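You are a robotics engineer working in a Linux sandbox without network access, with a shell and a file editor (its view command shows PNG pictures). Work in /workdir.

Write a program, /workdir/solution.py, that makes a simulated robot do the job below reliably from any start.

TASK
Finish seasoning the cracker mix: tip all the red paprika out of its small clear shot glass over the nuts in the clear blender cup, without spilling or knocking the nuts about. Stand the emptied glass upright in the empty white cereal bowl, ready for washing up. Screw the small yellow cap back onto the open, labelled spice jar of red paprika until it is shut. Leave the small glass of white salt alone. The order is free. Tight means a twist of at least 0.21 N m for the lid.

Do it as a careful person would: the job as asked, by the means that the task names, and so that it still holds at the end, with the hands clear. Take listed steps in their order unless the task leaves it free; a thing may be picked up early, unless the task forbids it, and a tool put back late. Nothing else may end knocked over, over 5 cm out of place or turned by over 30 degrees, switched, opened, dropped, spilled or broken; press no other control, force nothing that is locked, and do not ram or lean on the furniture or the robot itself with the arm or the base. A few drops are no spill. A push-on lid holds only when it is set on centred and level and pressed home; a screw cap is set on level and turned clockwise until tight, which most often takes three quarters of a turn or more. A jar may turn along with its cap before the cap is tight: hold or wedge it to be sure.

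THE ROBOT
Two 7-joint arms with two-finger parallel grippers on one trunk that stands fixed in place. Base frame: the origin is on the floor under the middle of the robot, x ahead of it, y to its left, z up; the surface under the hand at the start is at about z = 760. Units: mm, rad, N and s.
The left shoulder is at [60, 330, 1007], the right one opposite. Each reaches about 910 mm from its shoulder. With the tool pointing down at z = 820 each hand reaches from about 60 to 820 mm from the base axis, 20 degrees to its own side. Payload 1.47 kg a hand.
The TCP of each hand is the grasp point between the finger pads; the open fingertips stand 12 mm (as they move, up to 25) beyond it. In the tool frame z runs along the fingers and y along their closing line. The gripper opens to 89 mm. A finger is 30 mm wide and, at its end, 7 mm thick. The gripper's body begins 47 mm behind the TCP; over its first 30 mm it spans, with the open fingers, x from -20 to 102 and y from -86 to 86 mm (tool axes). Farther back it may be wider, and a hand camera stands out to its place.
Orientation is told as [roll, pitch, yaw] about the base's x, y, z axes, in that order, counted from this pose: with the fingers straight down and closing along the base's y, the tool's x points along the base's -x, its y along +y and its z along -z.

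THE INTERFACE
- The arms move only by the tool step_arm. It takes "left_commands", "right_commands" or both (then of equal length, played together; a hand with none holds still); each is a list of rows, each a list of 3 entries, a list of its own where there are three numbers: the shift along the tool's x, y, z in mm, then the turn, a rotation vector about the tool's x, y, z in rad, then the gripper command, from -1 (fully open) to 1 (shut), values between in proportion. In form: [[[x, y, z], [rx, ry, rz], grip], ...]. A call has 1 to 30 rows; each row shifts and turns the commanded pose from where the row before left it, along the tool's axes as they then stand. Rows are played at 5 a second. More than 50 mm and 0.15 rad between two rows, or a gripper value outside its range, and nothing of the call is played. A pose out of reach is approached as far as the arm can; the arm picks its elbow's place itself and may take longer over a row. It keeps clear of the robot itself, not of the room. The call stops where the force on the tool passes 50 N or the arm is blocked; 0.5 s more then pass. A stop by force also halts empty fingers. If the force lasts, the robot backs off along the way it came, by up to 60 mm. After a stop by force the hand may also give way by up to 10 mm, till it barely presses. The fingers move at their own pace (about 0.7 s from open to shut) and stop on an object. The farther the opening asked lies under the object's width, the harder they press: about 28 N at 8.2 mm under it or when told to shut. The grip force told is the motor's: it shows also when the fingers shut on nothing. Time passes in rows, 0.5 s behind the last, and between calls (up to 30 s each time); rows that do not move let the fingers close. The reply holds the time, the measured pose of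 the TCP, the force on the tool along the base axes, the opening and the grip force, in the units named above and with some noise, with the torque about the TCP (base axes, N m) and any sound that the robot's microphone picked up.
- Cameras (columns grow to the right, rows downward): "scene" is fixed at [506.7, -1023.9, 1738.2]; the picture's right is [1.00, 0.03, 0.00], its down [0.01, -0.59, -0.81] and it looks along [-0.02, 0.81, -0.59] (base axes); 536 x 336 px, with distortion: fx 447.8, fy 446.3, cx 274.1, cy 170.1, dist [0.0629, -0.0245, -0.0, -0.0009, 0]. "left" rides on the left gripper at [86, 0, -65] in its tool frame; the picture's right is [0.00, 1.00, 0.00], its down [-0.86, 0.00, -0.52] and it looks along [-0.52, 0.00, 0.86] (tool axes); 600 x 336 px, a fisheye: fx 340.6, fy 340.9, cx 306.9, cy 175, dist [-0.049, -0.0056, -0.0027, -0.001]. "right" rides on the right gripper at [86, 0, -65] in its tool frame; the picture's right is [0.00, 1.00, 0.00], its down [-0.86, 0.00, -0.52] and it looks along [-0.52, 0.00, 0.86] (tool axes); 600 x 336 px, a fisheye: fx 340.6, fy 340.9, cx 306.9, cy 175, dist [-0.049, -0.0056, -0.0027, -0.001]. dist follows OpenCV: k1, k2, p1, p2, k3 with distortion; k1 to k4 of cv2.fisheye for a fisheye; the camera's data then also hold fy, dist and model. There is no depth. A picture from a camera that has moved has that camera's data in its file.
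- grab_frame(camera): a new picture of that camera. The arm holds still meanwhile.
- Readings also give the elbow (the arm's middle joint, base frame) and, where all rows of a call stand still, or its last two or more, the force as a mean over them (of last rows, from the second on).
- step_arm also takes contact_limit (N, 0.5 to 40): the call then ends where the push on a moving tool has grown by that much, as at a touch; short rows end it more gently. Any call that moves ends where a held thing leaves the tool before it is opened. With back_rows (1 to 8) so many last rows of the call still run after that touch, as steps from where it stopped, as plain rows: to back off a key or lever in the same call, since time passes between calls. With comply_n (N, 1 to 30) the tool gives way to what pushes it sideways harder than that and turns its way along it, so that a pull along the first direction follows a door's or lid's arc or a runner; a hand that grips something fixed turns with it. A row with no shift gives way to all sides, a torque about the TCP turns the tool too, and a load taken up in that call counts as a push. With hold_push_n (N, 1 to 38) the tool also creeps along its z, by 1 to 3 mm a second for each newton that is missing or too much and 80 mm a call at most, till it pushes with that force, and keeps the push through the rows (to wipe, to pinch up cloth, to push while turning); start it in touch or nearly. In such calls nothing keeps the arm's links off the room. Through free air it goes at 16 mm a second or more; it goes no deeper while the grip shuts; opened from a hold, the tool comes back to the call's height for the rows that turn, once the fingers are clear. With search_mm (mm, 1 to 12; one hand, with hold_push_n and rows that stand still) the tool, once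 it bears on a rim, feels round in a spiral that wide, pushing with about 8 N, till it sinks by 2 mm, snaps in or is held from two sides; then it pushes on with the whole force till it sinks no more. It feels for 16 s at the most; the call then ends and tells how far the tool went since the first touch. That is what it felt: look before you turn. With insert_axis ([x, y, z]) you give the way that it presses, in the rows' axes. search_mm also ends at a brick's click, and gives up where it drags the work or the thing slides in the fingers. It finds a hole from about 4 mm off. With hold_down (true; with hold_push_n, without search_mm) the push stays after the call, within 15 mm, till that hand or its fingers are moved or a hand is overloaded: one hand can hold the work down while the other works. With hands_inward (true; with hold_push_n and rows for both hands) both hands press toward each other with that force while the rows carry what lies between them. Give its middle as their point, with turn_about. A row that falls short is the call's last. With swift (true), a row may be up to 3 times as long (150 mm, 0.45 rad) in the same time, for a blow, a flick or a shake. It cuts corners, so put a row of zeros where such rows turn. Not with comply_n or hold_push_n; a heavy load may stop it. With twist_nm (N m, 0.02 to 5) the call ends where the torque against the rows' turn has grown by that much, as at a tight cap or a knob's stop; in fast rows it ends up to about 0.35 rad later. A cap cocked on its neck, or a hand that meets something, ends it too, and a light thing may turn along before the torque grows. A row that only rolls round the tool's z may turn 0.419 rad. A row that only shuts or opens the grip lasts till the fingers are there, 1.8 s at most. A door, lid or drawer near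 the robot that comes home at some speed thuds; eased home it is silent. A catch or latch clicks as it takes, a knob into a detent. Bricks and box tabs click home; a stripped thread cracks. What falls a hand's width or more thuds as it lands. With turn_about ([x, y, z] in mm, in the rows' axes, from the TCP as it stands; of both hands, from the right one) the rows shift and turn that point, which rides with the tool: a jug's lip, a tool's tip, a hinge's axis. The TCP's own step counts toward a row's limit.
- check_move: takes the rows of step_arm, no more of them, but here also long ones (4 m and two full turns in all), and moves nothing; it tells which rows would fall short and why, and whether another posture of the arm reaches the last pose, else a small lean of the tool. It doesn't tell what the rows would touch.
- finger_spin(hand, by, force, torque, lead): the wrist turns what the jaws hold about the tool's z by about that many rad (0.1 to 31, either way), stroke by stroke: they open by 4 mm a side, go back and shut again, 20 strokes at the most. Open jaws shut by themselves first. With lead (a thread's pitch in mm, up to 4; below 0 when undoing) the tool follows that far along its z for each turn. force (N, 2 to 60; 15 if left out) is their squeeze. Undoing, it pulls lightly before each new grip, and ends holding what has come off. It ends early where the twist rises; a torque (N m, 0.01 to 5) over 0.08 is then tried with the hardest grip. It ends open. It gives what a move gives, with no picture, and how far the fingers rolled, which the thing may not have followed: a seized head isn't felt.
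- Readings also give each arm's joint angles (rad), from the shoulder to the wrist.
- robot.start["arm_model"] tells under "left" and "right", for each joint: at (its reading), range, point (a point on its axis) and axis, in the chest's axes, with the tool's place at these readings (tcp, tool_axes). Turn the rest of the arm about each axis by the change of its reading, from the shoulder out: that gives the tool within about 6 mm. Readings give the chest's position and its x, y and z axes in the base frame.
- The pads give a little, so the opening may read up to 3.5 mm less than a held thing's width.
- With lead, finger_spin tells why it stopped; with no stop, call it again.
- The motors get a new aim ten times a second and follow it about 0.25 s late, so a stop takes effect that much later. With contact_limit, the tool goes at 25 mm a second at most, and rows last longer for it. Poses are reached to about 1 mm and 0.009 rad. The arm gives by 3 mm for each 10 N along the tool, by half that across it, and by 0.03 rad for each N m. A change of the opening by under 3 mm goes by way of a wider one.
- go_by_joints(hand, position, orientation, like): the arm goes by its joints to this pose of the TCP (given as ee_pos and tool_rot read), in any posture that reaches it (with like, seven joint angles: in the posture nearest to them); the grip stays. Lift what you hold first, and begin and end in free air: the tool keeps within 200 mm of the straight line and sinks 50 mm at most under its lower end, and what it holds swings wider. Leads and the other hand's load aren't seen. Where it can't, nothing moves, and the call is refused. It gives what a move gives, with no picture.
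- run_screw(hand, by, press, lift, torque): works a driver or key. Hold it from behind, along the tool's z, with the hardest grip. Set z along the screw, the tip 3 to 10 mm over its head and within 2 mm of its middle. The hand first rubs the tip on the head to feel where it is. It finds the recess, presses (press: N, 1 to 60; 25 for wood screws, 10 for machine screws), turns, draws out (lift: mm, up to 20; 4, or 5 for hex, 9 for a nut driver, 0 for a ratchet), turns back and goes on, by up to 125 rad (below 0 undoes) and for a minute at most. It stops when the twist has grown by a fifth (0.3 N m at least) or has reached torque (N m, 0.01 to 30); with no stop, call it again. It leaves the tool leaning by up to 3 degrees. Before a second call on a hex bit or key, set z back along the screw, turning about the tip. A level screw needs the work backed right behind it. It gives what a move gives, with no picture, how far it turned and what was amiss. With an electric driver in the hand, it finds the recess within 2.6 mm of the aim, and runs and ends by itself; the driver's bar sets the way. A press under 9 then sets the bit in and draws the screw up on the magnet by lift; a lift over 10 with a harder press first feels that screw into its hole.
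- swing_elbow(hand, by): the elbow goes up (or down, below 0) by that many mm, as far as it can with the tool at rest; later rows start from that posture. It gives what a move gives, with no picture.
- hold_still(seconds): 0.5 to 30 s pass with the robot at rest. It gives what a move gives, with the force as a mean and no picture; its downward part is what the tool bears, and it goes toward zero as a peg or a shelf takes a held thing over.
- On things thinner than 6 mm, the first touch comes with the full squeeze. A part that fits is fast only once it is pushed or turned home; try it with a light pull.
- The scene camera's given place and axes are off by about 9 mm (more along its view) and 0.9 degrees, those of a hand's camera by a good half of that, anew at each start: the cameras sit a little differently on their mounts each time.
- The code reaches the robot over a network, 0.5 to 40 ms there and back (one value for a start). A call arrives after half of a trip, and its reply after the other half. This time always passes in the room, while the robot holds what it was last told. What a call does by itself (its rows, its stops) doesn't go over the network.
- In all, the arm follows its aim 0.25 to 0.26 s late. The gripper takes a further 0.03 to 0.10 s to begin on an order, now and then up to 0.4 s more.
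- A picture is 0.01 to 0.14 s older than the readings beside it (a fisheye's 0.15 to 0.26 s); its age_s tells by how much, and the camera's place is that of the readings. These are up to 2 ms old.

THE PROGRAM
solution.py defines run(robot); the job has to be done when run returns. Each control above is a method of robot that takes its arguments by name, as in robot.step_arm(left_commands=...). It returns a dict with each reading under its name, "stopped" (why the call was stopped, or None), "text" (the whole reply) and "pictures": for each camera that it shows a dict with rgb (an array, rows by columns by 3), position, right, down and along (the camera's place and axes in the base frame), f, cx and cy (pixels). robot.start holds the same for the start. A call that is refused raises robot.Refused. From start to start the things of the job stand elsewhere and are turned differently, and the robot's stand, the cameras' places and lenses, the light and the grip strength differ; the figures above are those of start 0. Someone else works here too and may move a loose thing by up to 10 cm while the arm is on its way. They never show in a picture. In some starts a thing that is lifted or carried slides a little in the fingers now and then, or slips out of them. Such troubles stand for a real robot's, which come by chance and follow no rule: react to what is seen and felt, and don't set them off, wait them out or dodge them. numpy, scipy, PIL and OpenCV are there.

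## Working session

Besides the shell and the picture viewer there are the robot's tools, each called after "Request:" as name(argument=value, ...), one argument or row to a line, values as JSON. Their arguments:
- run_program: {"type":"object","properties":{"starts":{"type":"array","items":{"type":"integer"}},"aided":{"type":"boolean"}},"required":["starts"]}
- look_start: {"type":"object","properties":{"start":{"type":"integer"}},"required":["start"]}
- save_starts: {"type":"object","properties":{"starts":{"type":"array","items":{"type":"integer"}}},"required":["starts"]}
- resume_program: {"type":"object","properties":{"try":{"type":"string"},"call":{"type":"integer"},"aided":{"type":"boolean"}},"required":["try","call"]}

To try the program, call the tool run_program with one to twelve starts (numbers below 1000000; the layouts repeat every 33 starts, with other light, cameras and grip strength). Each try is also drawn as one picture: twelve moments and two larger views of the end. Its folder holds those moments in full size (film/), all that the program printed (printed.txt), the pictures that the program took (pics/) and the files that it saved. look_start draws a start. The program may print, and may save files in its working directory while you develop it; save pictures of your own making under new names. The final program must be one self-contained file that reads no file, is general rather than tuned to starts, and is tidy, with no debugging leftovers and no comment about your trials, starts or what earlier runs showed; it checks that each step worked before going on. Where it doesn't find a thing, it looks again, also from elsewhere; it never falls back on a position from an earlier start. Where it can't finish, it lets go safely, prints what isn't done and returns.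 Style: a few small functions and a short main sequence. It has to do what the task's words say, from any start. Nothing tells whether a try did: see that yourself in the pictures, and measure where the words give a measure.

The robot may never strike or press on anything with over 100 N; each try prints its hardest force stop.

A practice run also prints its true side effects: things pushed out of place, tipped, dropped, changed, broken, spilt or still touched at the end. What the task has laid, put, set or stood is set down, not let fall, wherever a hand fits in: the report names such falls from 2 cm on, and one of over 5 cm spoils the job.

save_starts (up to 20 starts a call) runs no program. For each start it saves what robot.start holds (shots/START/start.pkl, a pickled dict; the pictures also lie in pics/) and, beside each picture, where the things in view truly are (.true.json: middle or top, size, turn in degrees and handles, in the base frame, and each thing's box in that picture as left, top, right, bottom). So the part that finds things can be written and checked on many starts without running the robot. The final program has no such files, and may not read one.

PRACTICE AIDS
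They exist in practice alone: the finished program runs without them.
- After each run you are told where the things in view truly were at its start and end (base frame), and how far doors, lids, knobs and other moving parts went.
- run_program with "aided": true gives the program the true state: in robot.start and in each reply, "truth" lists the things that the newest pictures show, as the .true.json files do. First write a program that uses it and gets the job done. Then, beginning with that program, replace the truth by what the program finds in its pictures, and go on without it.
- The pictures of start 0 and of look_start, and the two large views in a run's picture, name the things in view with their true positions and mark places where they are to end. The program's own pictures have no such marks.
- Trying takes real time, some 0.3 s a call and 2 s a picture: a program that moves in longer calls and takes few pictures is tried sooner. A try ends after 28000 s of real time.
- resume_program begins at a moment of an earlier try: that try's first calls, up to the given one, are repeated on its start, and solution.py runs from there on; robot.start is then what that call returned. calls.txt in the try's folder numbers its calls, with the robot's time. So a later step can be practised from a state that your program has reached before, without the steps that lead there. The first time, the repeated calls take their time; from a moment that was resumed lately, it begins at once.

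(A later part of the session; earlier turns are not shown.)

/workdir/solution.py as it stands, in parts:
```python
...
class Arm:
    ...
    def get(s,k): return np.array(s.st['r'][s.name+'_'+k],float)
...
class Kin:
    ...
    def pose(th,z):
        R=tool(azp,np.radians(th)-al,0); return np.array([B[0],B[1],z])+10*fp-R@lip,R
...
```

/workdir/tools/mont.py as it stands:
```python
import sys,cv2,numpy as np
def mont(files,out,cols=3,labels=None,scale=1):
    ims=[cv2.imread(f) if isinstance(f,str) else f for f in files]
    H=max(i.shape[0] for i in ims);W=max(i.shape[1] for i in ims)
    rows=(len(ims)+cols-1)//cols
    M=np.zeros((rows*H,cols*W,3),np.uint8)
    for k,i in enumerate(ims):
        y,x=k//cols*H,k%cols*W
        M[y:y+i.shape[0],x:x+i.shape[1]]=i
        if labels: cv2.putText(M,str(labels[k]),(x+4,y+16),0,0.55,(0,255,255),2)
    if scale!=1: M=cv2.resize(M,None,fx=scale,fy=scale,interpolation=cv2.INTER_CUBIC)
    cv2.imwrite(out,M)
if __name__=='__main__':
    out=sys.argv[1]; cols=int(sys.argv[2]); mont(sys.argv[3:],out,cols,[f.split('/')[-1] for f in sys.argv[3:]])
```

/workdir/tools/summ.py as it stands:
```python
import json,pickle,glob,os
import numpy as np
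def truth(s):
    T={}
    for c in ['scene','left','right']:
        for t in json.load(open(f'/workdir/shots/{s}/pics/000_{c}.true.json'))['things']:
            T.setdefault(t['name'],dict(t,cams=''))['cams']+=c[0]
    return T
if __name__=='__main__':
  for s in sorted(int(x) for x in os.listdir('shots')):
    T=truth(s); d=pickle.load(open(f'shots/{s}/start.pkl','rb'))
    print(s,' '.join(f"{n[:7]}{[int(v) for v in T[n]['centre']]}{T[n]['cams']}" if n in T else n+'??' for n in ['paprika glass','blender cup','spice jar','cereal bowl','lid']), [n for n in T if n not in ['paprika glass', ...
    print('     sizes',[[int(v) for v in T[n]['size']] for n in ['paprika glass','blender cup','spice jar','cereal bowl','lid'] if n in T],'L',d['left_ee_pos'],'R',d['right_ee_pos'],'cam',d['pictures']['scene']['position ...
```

View /workdir/start0/pics/000_scene.png

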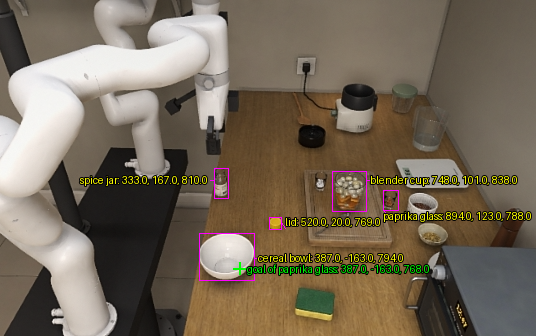

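```bash
cd /workdir; python3 tools/summ.py | grep -v sizes | head -33; ls runs/010_start24 runs/010_start24/pics | head -60; python3 - <<'E'
import pickle
d=pickle.load(open('shots/0/start.pkl','rb'))
print(d.keys()); print(d['arm_model']['left']); print({k:v for k,v in d['pictures']['left'].items() if k!='rgb'})
E
```

```text
0 paprika[894, 123, 788]slr blender[748, 101, 838]slr spice j[333, 167, 810]slr cereal [387, -163, 794]slr lid[520, 20, 769]slr []
1 paprika[662, 289, 816]slr blender[698, 151, 838]slr spice j[495, 187, 810]slr cereal bowl?? lid?? []
2 paprika[791, 97, 816]slr blender[698, 51, 838]slr spice j[315, 142, 810]slr cereal bowl?? lid?? []
3 paprika[689, 152, 816]slr blender[698, 51, 838]slr spice j[300, 71, 810]slr cereal bowl?? lid?? []
4 paprika[835, 145, 816]slr blender[748, 51, 838]slr spice j[487, 257, 810]slr cereal bowl?? lid?? []
5 paprika[759, -26, 816]slr blender[698, 101, 838]slr spice j[300, 328, 810]slr cereal bowl?? lid?? ['salt glass']
6 paprika[848, 86, 788]slr blender[698, 51, 838]slr spice j[409, 233, 810]slr cereal [336, -184, 794]slr lid[470, -30, 769]slr []
7 paprika[717, -55, 816]slr blender[648, 51, 838]slr spice j[421, 73, 810]slr cereal bowl?? lid?? []
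8 paprika[895, -47, 788]slr blender[748, 51, 838]slr spice j[466, 330, 810]slr cereal bowl?? lid?? ['dehydrator timer dial']
9 paprika[755, 2, 816]slr blender[698, 101, 838]slr spice j[306, -19, 810]slr cereal bowl?? lid[470, 20, 769]slr ['macadamia nut', 'salt glass']
10 paprika[742, 191, 816]slr blender[698, 101, 838]slr spice j[361, -20, 810]slr cereal bowl?? lid?? []
11 paprika[719, 285, 816]slr blender[648, 151, 838]slr spice j[257, 224, 810]slr cereal bowl?? lid?? ['salt glass', 'macadamia nut']
12 paprika[797, 73, 788]slr blender[648, 101, 838]slr spice j[452, 139, 810]slr cereal bowl?? lid?? []
13 paprika[716, -51, 816]slr blender[648, 51, 838]slr spice j[362, 190, 810]slr cereal bowl?? lid[420, -30, 769]slr ['macadamia nut', 'salt glass']
14 paprika[789, -81, 816]slr blender[698, 51, 838]slr spice j[286, -2, 810]slr cereal [377, -179, 794]slr lid?? []
15 paprika[724, 218, 816]slr blender[698, 101, 838]slr spice j[414, 186, 810]slr cereal bowl?? lid?? []
16 paprika[897, -48, 788]slr blender[748, 51, 838]slr spice j[459, 268, 810]slr cereal bowl?? lid?? []
17 paprika[773, 221, 816]slr blender[748, 101, 838]slr spice j[415, 250, 810]slr cereal bowl?? lid?? []
18 paprika[833, -21, 816]slr blender[748, 101, 838]slr spice j[325, 258, 810]slr cereal [393, -133, 794]slr lid?? []
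19 paprika[761, -66, 816]slr blender[698, 51, 838]slr spice j[311, 39, 810]slr cereal bowl?? lid[470, -30, 769]slr ['salt glass', 'macadamia nut']
20 paprika[848, -14, 788]slr blender[698, 101, 838]slr spice j[281, 117, 810]slr cereal [356, -117, 794]slr lid?? []
21 paprika[758, -8, 816]slr blender[698, 101, 838]slr spice j[396, 114, 810]slr cereal bowl?? lid?? []
22 paprika[792, -41, 816]slr blender[698, 101, 838]slr spice j[321, 356, 810]slr cereal [397, -123, 794]slr lid?? []
23 paprika[778, 193, 816]slr blender[748, 101, 838]slr spice j[379, 285, 810]slr cereal bowl?? lid?? []
24 paprika[738, 150, 816]slr blender[698, 51, 838]slr spice j[410, 52, 810]slr cereal [406, -167, 794]slr lid[470, -30, 769]slr ['macadamia nut']
25 paprika[793, 88, 788]slr blender[648, 101, 838]slr spice j[238, 59, 810]slr cereal [278, -286, 794]slr lid[420, 20, 769]slr ['macadamia nut', 'salt glass']
26 paprika[785, 204, 816]slr blender[748, 101, 838]slr spice j[334, 43, 810]slr cereal [455, -174, 794]slr lid[520, 20, 769]slr []
27 paprika[848, 17, 788]slr blender[698, 101, 838]slr spice j[382, 221, 810]slr cereal [318, -139, 794]slr lid[470, 20, 769]slr []
28 paprika[774, 241, 816]slr blender[698, 101, 838]slr spice j[430, 126, 810]slr cereal bowl?? lid?? []
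29 paprika[768, -25, 816]slr blender[698, 101, 838]slr spice j[342, 6, 810]slr cereal [355, -180, 794]slr lid?? ['macadamia nut']
30 paprika[785, -30, 816]slr blender[698, 101, 838]slr spice j[342, -54, 810]slr cereal bowl?? lid[470, 20, 769]slr ['macadamia nut', 'salt glass']
31 paprika[790, 155, 816]slr blender[698, 51, 838]slr spice j[399, 318, 810]slr cereal bowl?? lid[470, -30, 769]slr []
32 paprika[784, -50, 816]slr blender[698, 51, 838]slr spice j[371, 81, 810]slr cereal bowl?? lid[470, -30, 769]slr ['salt glass', 'macadamia nut']
runs/010_start24:
calls.txt
film
film.png
pics
printed.txt
solution.py

runs/010_start24/pics:
000_left.json
000_left.png
000_right.json
000_right.png
000_scene.json
000_scene.png
005_left.json
005_left.png
008_left.json
008_left.png
011_left.json
011_left.png
015_left.json
015_left.png
018_left.json
018_left.png
022_left.json
022_left.png
025_left.json
025_left.png
029_left.json
029_left.png
032_left.json
032_left.png
036_left.json
036_left.png
039_left.json
039_left.png
043_left.json
043_left.png
046_left.json
046_left.png
050_left.json
050_left.png
053_left.json
053_left.png
054_scene.json
054_scene.png
059_left.json
059_left.png
063_left.json
063_left.png
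066_left.json
066_left.png
069_left.json
069_left.png
072_left.json
072_left.png
075_left.json
075_left.png
dict_keys(['stopped', 'text', 'time_s', 'left_ee_pos', 'left_tool_rot', 'left_force', 'left_torque', 'left_grip_width', 'left_finger_force', 'left_joint angles', 'left_elbow', 'right_ee_pos', 'right_tool_rot', 'right_force', 'right_torque', 'right_grip_width', 'right_finger_force', 'right_joint angles', 'right_elbow', 'chest position', 'chest axes', 'pictures', 'arm_model'])
{'at': [0.96883, -0.54734, -0.32673, 1.70815, -0.18099, 1.9511, -2.52235], 'range': [[-3.05433, 3.05433], [-2.02458, 2.05949], [-3.05433, 3.05433], [-0.05236, 3.15905], [-3.05433, 3.05433], [-1.65806, 3.10669], [-3.05433, 3.05433]], 'point': [[60.0, 330.0, 0.0], [60.0, 330.0, 0.0], [-26.3, 455.7, 250.2], [11.6, 430.2, 276.1], [255.6, 273.4, 474.0], [255.6, 273.4, 474.0], [317.5, 229.3, 377.0]], 'axis': [[0.0, 0.0, -1.0], [0.8243, 0.5662, 0.0], [0.2947, -0.429, -0.8539], [0.6254, 0.7622, -0.1671], [-0.756, 0.539, -0.3713], [0.5805, 0.8143, 0.0], [-0.0001, 0.0, 1.0]], 'slides': [False, False, False, False, False, False, False], 'tcp': [317.5, 229.3, 227.2], 'tool_axes': [[-1.0, 0.0002, -0.0001], [0.0002, 1.0, 0.0], [0.0001, 0.0, -1.0]]}
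{'position': array([ 231. ,  229.7, 1297.8]), 'right': array([6.e-04, 1.e+00, 1.e-04]), 'down': array([ 8.564e-01, -6.000e-04,  5.164e-01]), 'along': array([ 5.164e-01, -2.000e-04, -8.564e-01]), 'f': 340.6, 'cx': 306.9, 'cy': 175.0, 'fy': 340.9, 'dist': array([-0.049 , -0.0056, -0.0027, -0.001 ]), 'model': 'fisheye', 'age_s': 0.205}
```

```bash
mkdir -p /workdir/src && cd /workdir && cat > src/a_head.py <<'E'
"""Tip the paprika over the nuts, stand its glass in the bowl and screw the cap onto the spice jar."""
import itertools

import cv2
import numpy as np
from scipy.optimize import least_squares
from scipy.spatial.transform import Rotation

# Lengths are in mm. The place of a thing is the middle of its top, in the base frame.
COUNTER = 760.0
BOARD = COUNTER + 28
CLEAR_Z = 1000.0  # a hand at this height passes over everything in the work area
RADIUS = {"cup": 53, "paprika": 20.5, "salt": 20.5, "jar": 21.5, "cap": 19.5, "bowl": 75}
HEIGHT = {"cup": 100, "paprika": 56, "salt": 56, "jar": 100, "cap": 18, "bowl": 68}
BOWL_DEPTH = 60
UP = np.array([0.0, 0.0, 1.0])
FINGERS_DOWN = np.diag([-1.0, 1.0, -1.0])


class Trouble(Exception):
    """A step did not work."""


# ---------------------------------------------------------------- geometry

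def heading(azimuth):
    return np.array([np.cos(azimuth), np.sin(azimuth), 0.0])


def tool(azimuth, tilt=0.0, roll=0.0):
    """Tool axes with the fingers leaning by tilt toward azimuth; roll 0 has the camera under them, pi over them."""
    lean = Rotation.from_euler("ZY", [azimuth, -tilt]).as_matrix()
    return lean @ FINGERS_DOWN @ Rotation.from_euler("z", roll).as_matrix()


def apart(a, b):
    return np.hypot(*(a - b)[:2])


def hand_points(opening):
    """Points on the fingers, links, body and camera of a hand, in tool axes."""
    half = opening / 2
    boxes = [(-23, 23, -50, 50, -55, -47), (-29, 29, -53, 53, -80, -60), (-35, 35, -53, 53, -120, -85),
             (-38, 38, -48, 48, -150, -120), (-42, 42, -50, 50, -260, -150), (-59, -35, -19, 19, -121, -77),
             (77, 111, -14, 14, -95, -61), (37, 85, -6, 6, -120, -88)]
    for s in (1, -1):
        boxes += [(-16, 16, s * half, s * (half + 7), 10, 22), (-16, 16, s * half, s * (half + 14), -28, 10)]
        boxes += [(-8, 8, s * (half + y), s * (half + y), z - 8, z) for y, z in ((24, -29), (36, -38), (48, -47))]
    grids = [[np.linspace(a, b, 2 + int(abs(b - a) / 12)) for a, b in np.reshape(box, (3, 2))] for box in boxes]
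    return np.array([point for grid in grids for point in itertools.product(*grid)])


def clearance(poses, points, things, floor, ignore=()):
    """The least distance of the hand, at these poses, from the things and from the level floor."""
    cloud = np.concatenate([pos + points @ rot.T for pos, rot in poses])
    least = cloud[:, 2].min() - floor
    for name in things.keys() - set(ignore):
        offset = cloud - things[name]
        beside, above = np.hypot(offset[:, 0], offset[:, 1]) - RADIUS[name], offset[:, 2]
        gap = np.where((beside > 0) & (above > 0), np.hypot(beside, above), np.maximum(beside, above))
        least = min(least, gap.min())
    return least


def forward(model, angles):
    """TCP, tool axes, joint places and joint axes in the chest's frame, for a stack of postures."""
    rot, shift = np.tile(np.eye(3), (len(angles), 1, 1)), np.zeros((len(angles), 3))
    places, axes = [], []
    for point, axis, turn in zip(model["point"], np.array(model["axis"]), (angles - model["at"]).T):
        places.append(rot @ point + shift)
        axes.append(rot @ axis)
        rot = rot @ Rotation.from_rotvec(turn[:, None] * axis).as_matrix()
        shift = places[-1] - rot @ point
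    return rot @ model["tcp"] + shift, rot @ np.transpose(model["tool_axes"]), np.stack(places, 1), np.stack(axes, 1)


def easy_posture(model, pos, rot):
    """Joint angles for a pose in the chest's frame: untwisted, elbow up and off the joints' limits; or None."""
    low, high = np.transpose(model["range"])
    angles = np.random.default_rng(0).uniform([-1.5, -0.5, -0.5, 0.5, -2, -1, -2.5], [1.5, 1, 0.5, 2.5, 2, 2, 2.5], (60, 7))
    for _ in range(60):
        tcp, axes, places, hinges = forward(model, angles)
        error = np.c_[pos - tcp, 200 * Rotation.from_matrix(rot @ axes.transpose(0, 2, 1)).as_rotvec()]
        slope = np.concatenate([np.cross(hinges, tcp[:, None] - places), 200 * hinges], 2)
        step = (slope @ np.linalg.solve(slope.transpose(0, 2, 1) @ slope + 100 * np.eye(6), error[..., None]))[..., 0]
        step /= np.maximum(1, np.abs(step).max(1, keepdims=True) / 0.3)
        angles = np.clip(angles + step, low + 0.05, high - 0.05)
    cramped = np.maximum(0, 0.6 - np.minimum(angles - low, high - angles)).sum(1)
    cost = np.abs(angles[:, 2]) + 0.3 * np.abs(angles[:, 4]) + 3 * cramped - places[:, 3, 2] / 300
    cost[np.linalg.norm(error, axis=1) > 1] = np.inf
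    return angles[cost.argmin()] if np.isfinite(cost.min()) else None


E
cat > src/c_arm.py <<'E'
# ---------------------------------------------------------------- the arms

class Arm:
    """One arm with its gripper and camera. Both arms share the newest readings."""

    def __init__(self, robot, name, readings):
        self.robot, self.name, self.readings = robot, name, readings
        self.side = 1 if name == "left" else -1
        self.model = robot.start["arm_model"][name]
        self.chest = np.array(robot.start["chest position"])
        self.shoulder = self.chest + self.model["point"][0]
        self.command = -1.0
        self.mount = np.zeros(6)

    def read(self, key):
        return np.array(self.readings[f"{self.name}_{key}"], float)

    @property
    def pos(self):
        return self.read("ee_pos")

    @property
    def rot(self):
        return Rotation.from_euler("xyz", self.read("tool_rot")).as_matrix() @ FINGERS_DOWN

    def bearing(self, pos):
        return np.arctan2(*(pos - self.shoulder)[1::-1])

    def slack(self, pos, rot):
        """How much farther the arm could stretch at this pose."""
        wrist = rot.T @ (pos - self.shoulder) - [0, 0, 247]
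        return 649 - np.hypot(wrist[2], np.hypot(wrist[0], wrist[1]) - 76)

    def call(self, control, **arguments):
        try:
            self.readings.update(getattr(self.robot, control)(**arguments))
        except self.robot.Refused as refusal:
            raise Trouble(f"{control} was refused: {refusal}") from None
        return self.readings["stopped"]

    def rows(self, poses, step, turn):
        pos, rot, rows = self.pos, self.rot, []
        for goal, axes in poses:
            spin = Rotation.from_matrix(rot.T @ axes).as_rotvec()
            count = int(max(np.linalg.norm(goal - pos) / step, np.linalg.norm(spin) / turn)) + 1
            for _ in range(count):
                rows.append([(rot.T @ (goal - pos) / count).tolist(), (spin / count).tolist(), self.command])
                rot = rot @ Rotation.from_rotvec(spin / count).as_matrix()
            pos = goal
        return rows

    def play(self, rows, **options):
        """Play rows; tell why they were stopped, if they were."""
        for first in range(0, len(rows), 30):
            if self.call("step_arm", **{f"{self.name}_commands": rows[first:first + 30]}, **options):
                break
        return self.readings["stopped"]

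    def can_follow(self, poses):
        rows = self.rows(poses, 400, 1.0)
        return "every row is in reach" in self.robot.check_move(**{f"{self.name}_commands": rows})["text"]

    def move(self, *poses, step=35, turn=0.12, within=6, **options):
        """Go through the poses in straight lines and make sure of arriving."""
        goal, axes = poses[-1]
        for way in (poses, poses[-1:], poses[-1:]):
            if self.play(self.rows(way, step, turn), **options):
                raise Trouble(f"the {self.name} arm was stopped: {self.readings['stopped']}")
            miss = max(np.linalg.norm(goal - self.pos), 100 * Rotation.from_matrix(self.rot.T @ axes).magnitude())
            if miss < within:
                return
            if miss > 20:
                break
        if miss > within + 2.5:
            raise Trouble(f"the {self.name} arm fell {miss:.0f} mm short")

    def near_body(self, pos):
        """The point at travelling height on the way from the shoulder to pos, where the arm can swing freely."""
        out = self.shoulder + min(apart(pos, self.shoulder), 560) * heading(self.bearing(pos))
        return np.r_[out[:2], max(pos[2], CLEAR_Z)]

    def travel(self, pos, rot, within=6):
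        """Go up, across in an easy posture and straight down to a pose."""
        def over(point):
            return np.r_[point[:2], max(point[2], CLEAR_Z - 30)]

        if np.linalg.norm(self.near_body(self.pos) - self.pos) > 10:
            self.move((over(self.pos), self.rot), (self.near_body(self.pos), self.rot), within=15)
        entry = self.near_body(pos)
        posture = easy_posture(self.model, entry - self.chest, rot)
        if posture is None or self.call(
                "go_by_joints", hand=self.name, position=entry.tolist(), like=posture.tolist(),
                orientation=Rotation.from_matrix(rot @ FINGERS_DOWN).as_euler("xyz").tolist()):
            raise Trouble(f"the {self.name} arm cannot get to {pos.round()}")
        if np.linalg.norm(pos - self.pos) > within:
            self.move((over(pos), rot), (pos, rot), within=within)

    def park(self):
        home = np.array([220.0, 500 * self.side, 1100])
        if np.linalg.norm(home - self.pos) > 20:
            self.travel(home, tool(self.side * np.pi / 2))

    def open(self, width):
        self.command = 1 - 2 * width / 89
        self.play([[[0, 0, 0], [0, 0, 0], self.command]])

    def holds(self, name):
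        return self.command == 1 and abs(self.read("grip_width") - (2 * RADIUS[name] - 1)) < 4

    def grip(self, name):
        self.open(0)
        if not self.holds(name):
            raise Trouble(f"the fingers missed the {name}")

    def look(self):
        self.call("hold_still", seconds=0.6)
        return remount(self.robot.grab_frame(camera=self.name)["pictures"][self.name], self.mount)


E
cat > src/b_cam.py <<'E'
# ---------------------------------------------------------------- cameras

def remount(picture, mount):
    """The picture with its camera shifted (mm) and turned (mrad) on the mount."""
    axes = np.stack([picture["right"], picture["down"], picture["along"]], 1)
    right, down, along = (axes @ Rotation.from_rotvec(mount[3:] / 1000).as_matrix()).T
    return dict(picture, position=picture["position"] + axes @ mount[:3], right=right, down=down, along=along)


def bend(picture, angle):
    return np.polyval([*picture["dist"][::-1], 1], angle ** 2)


def project(picture, points):
    offset = points - picture["position"]
    x, y, z = offset @ picture["right"], offset @ picture["down"], offset @ picture["along"]
    radius = np.hypot(x, y) + 1e-9
    angle = np.arctan2(radius, z)
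    scale = angle * bend(picture, np.minimum(angle, 1.2)) / radius
    return np.stack([picture["cx"] + picture["f"] * x * scale, picture["cy"] + picture["fy"] * y * scale], -1)


def rays(picture, pixels):
    x, y = (pixels[:, 0] - picture["cx"]) / picture["f"], (pixels[:, 1] - picture["cy"]) / picture["fy"]
    angle = radius = np.hypot(x, y) + 1e-9
    for _ in range(6):
        angle = radius / bend(picture, angle)
    local = np.c_[x * np.sin(angle) / radius, y * np.sin(angle) / radius, np.cos(angle)]
    return local @ np.stack([picture["right"], picture["down"], picture["along"]])


E
cat > src/e_survey.py <<'E'
def survey(arm):
    """Pictures of the whole work area from several sides."""
    s, plumb, pictures = arm.side, np.radians(31), []
    for pos, rot in (((400, 40 + 130 * s, 1040), tool(0)),
                     ((520, 40 - 40 * s, 1040), tool(s * np.pi / 2)),
                     ((350, 40 + 110 * s, 1060), tool(-s * 0.7, plumb, np.pi)),
                     ((680, 40 + 30 * s, 1000), tool(-s * 0.3, plumb + 0.1, np.pi)),
                     ((560, 40 + 170 * s, 1040), tool(-s * np.pi / 2))):
        arm.travel(np.array(pos, float), rot)
        pictures.append(arm.look())
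    arm.park()
    return pictures


E
cat > src/dev_log.py <<'E'

# ---- development wrapper
import pickle, sys, time
LOG=[]; TRUTH={}
NAMES={'paprika glass':'paprika','blender cup':'cup','spice jar':'jar','lid':'cap','cereal bowl':'bowl','salt glass':'salt'}
def note_truth(r):
    for t in r.get('truth',[]):
        if t['name'] in NAMES and 'centre' in t: TRUTH[NAMES[t['name']]]=dict(t,time=r.get('time_s'))
        if t['name']=='bowl': TRUTH['bowl']=dict(t,centre=[t['top'][0],t['top'][1],794],tilt=0,time=r.get('time_s'))
_call=Arm.call
def call(self,control,**k):
    r=_call(self,control,**k); note_truth(self.readings); return r
Arm.call=call
def look(self):
    self.call("hold_still",seconds=0.6)
    r=self.robot.grab_frame(camera=self.name); note_truth(dict(r,time_s=self.readings['time_s']))
    p=r['pictures'][self.name]; f=sys._getframe(1); tag=[]
    while f and len(tag)<4: tag.append(f.f_code.co_name); f=f.f_back
    LOG.append(dict(tag=tag,hand=self.name,pic=p,mount=self.mount.copy(),pos=self.pos,rot=self.rot,width=float(self.read('grip_width')),truth={k:dict(v) for k,v in TRUTH.items()},time=self.readings['time_s']))
    return remount(p,self.mount)
Arm.look=look
def save_log():
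    for e in LOG:
        e['pic']=dict(e['pic'],rgb=cv2.imencode('.png',e['pic']['rgb'])[1])
    pickle.dump(LOG,open('log.pkl','wb'))
E
cat > exp/e8.py <<'E'
def run(robot):
    note_truth(robot.start)
    rd=dict(robot.start); arms=[Arm(robot,n,rd) for n in('left','right')]
    try:
        arms[1].park()
        for a in arms: survey(a); print(a.name,rd['time_s'],a.read('joint angles'))
    finally:
        save_log(); print({k:v['centre'] for k,v in TRUTH.items()})
E
cat src/a_head.py src/b_cam.py src/c_arm.py src/e_survey.py src/dev_log.py exp/e8.py > solution.py; python3 -c "
import solution as S,pickle,time,numpy as np
d=pickle.load(open('shots/0/start.pkl','rb'))
t=time.time(); print(S.easy_posture(d['arm_model']['left'],np.array([400,170,40.]),S.tool(0)),time.time()-t, len(S.hand_points(56)))
print(S.project(d['pictures']['left'],np.array([[520,20,769.]])))
"
```

```text
[ 0.51432921 -0.35129645 -0.06282698  2.16194223 -0.02226922  1.33034125
 -2.68086357] 0.03480172157287598 2346
[[193.52477863 161.22198573]]
```

Request:
run_program(
  starts=[0,1],
  aided=true,
)

```text
start 0: the program ran to its end; ended at 59 s after 40 calls; force stops 0; side effects: none; picture: runs/011_start0/film.png
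truly, at the start (base frame, mm): paprika glass middle [894.0, 123.0, 788.0], turned -108.0 degrees; blender cup middle [748.0, 101.0, 838.0], turned -90.0 degrees; bowl top [387.0, -163.0, 768.0], turned -133.0 degrees; spice jar middle [333.0, 167.0, 810.0], turned -51.0 degrees; cereal bowl middle [387.0, -163.0, 794.0], turned -133.0 degrees; lid middle [520.0, 20.0, 769.0], turned -90.0 degrees
truly, at the end (base frame, mm): paprika glass middle [894.0, 123.0, 788.0], turned -108.0 degrees; blender cup middle [748.0, 101.0, 838.0], turned -90.0 degrees; bowl top [387.0, -163.0, 768.0], turned -133.0 degrees; spice jar middle [333.0, 167.0, 810.0], turned -51.0 degrees
left 29.0 [-0.723 -0.822 -0.056  2.32  -0.037  1.642 -2.332]
right 58.9 [-0.721 -0.822 -0.054  2.32  -0.037  1.644 -2.334]
{'paprika': [894.0, 123.0, 788.0], 'cup': [748.0, 101.0, 838.0], 'bowl': [387.0, -163.0, 794], 'jar': [333.0, 167.0, 810.0], 'cap': [520.0, 20.0, 769.0], 'salt': [669.0, 176.0, 816.0]}

start 1: the program ran to its end; ended at 58 s after 40 calls; force stops 0; side effects: none; picture: runs/011_start1/film.png
truly, at the start (base frame, mm): paprika glass middle [662.0, 289.0, 816.0], turned 32.0 degrees; blender cup middle [698.0, 151.0, 838.0], turned -90.0 degrees; bowl top [436.0, -64.0, 768.0], turned 113.0 degrees; spice jar middle [495.0, 187.0, 810.0], turned 161.0 degrees
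truly, at the end (base frame, mm): paprika glass middle [662.0, 289.0, 816.0], turned 32.0 degrees; blender cup middle [698.0, 151.0, 838.0], turned -90.0 degrees; bowl top [436.0, -64.0, 768.0], turned 113.0 degrees; spice jar middle [495.0, 187.0, 810.0], turned 161.0 degrees
left 28.2 [-0.719 -0.824 -0.058  2.321 -0.038  1.644 -2.33 ]
right 58.1 [-0.719 -0.824 -0.056  2.32  -0.038  1.646 -2.332]
{'paprika': [662.0, 289.0, 816.0], 'cup': [698.0, 151.0, 838.0], 'bowl': [436.0, -64.0, 794], 'jar': [495.0, 187.0, 810.0], 'cap': [470.0, 70.0, 769.0], 'salt': [619.0, 226.0, 816.0]}
```

```bash
cd /workdir; ls runs/011_start0 runs/011_start0/pics | grep -v json | tr '\n' ' '; python3 tools/mont.py view/a.png 3 $(ls runs/011_start0/pics/*.png | grep -v 000_)
```

```text
runs/011_start0: calls.txt film film.png log.pkl pics printed.txt solution.py  runs/011_start0/pics: 000_left.png 000_right.png 000_scene.png 005_left.png 009_left.png 013_left.png 018_left.png 023_left.png 028_right.png 033_right.png 038_right.png 043_right.png 048_right.png 
```

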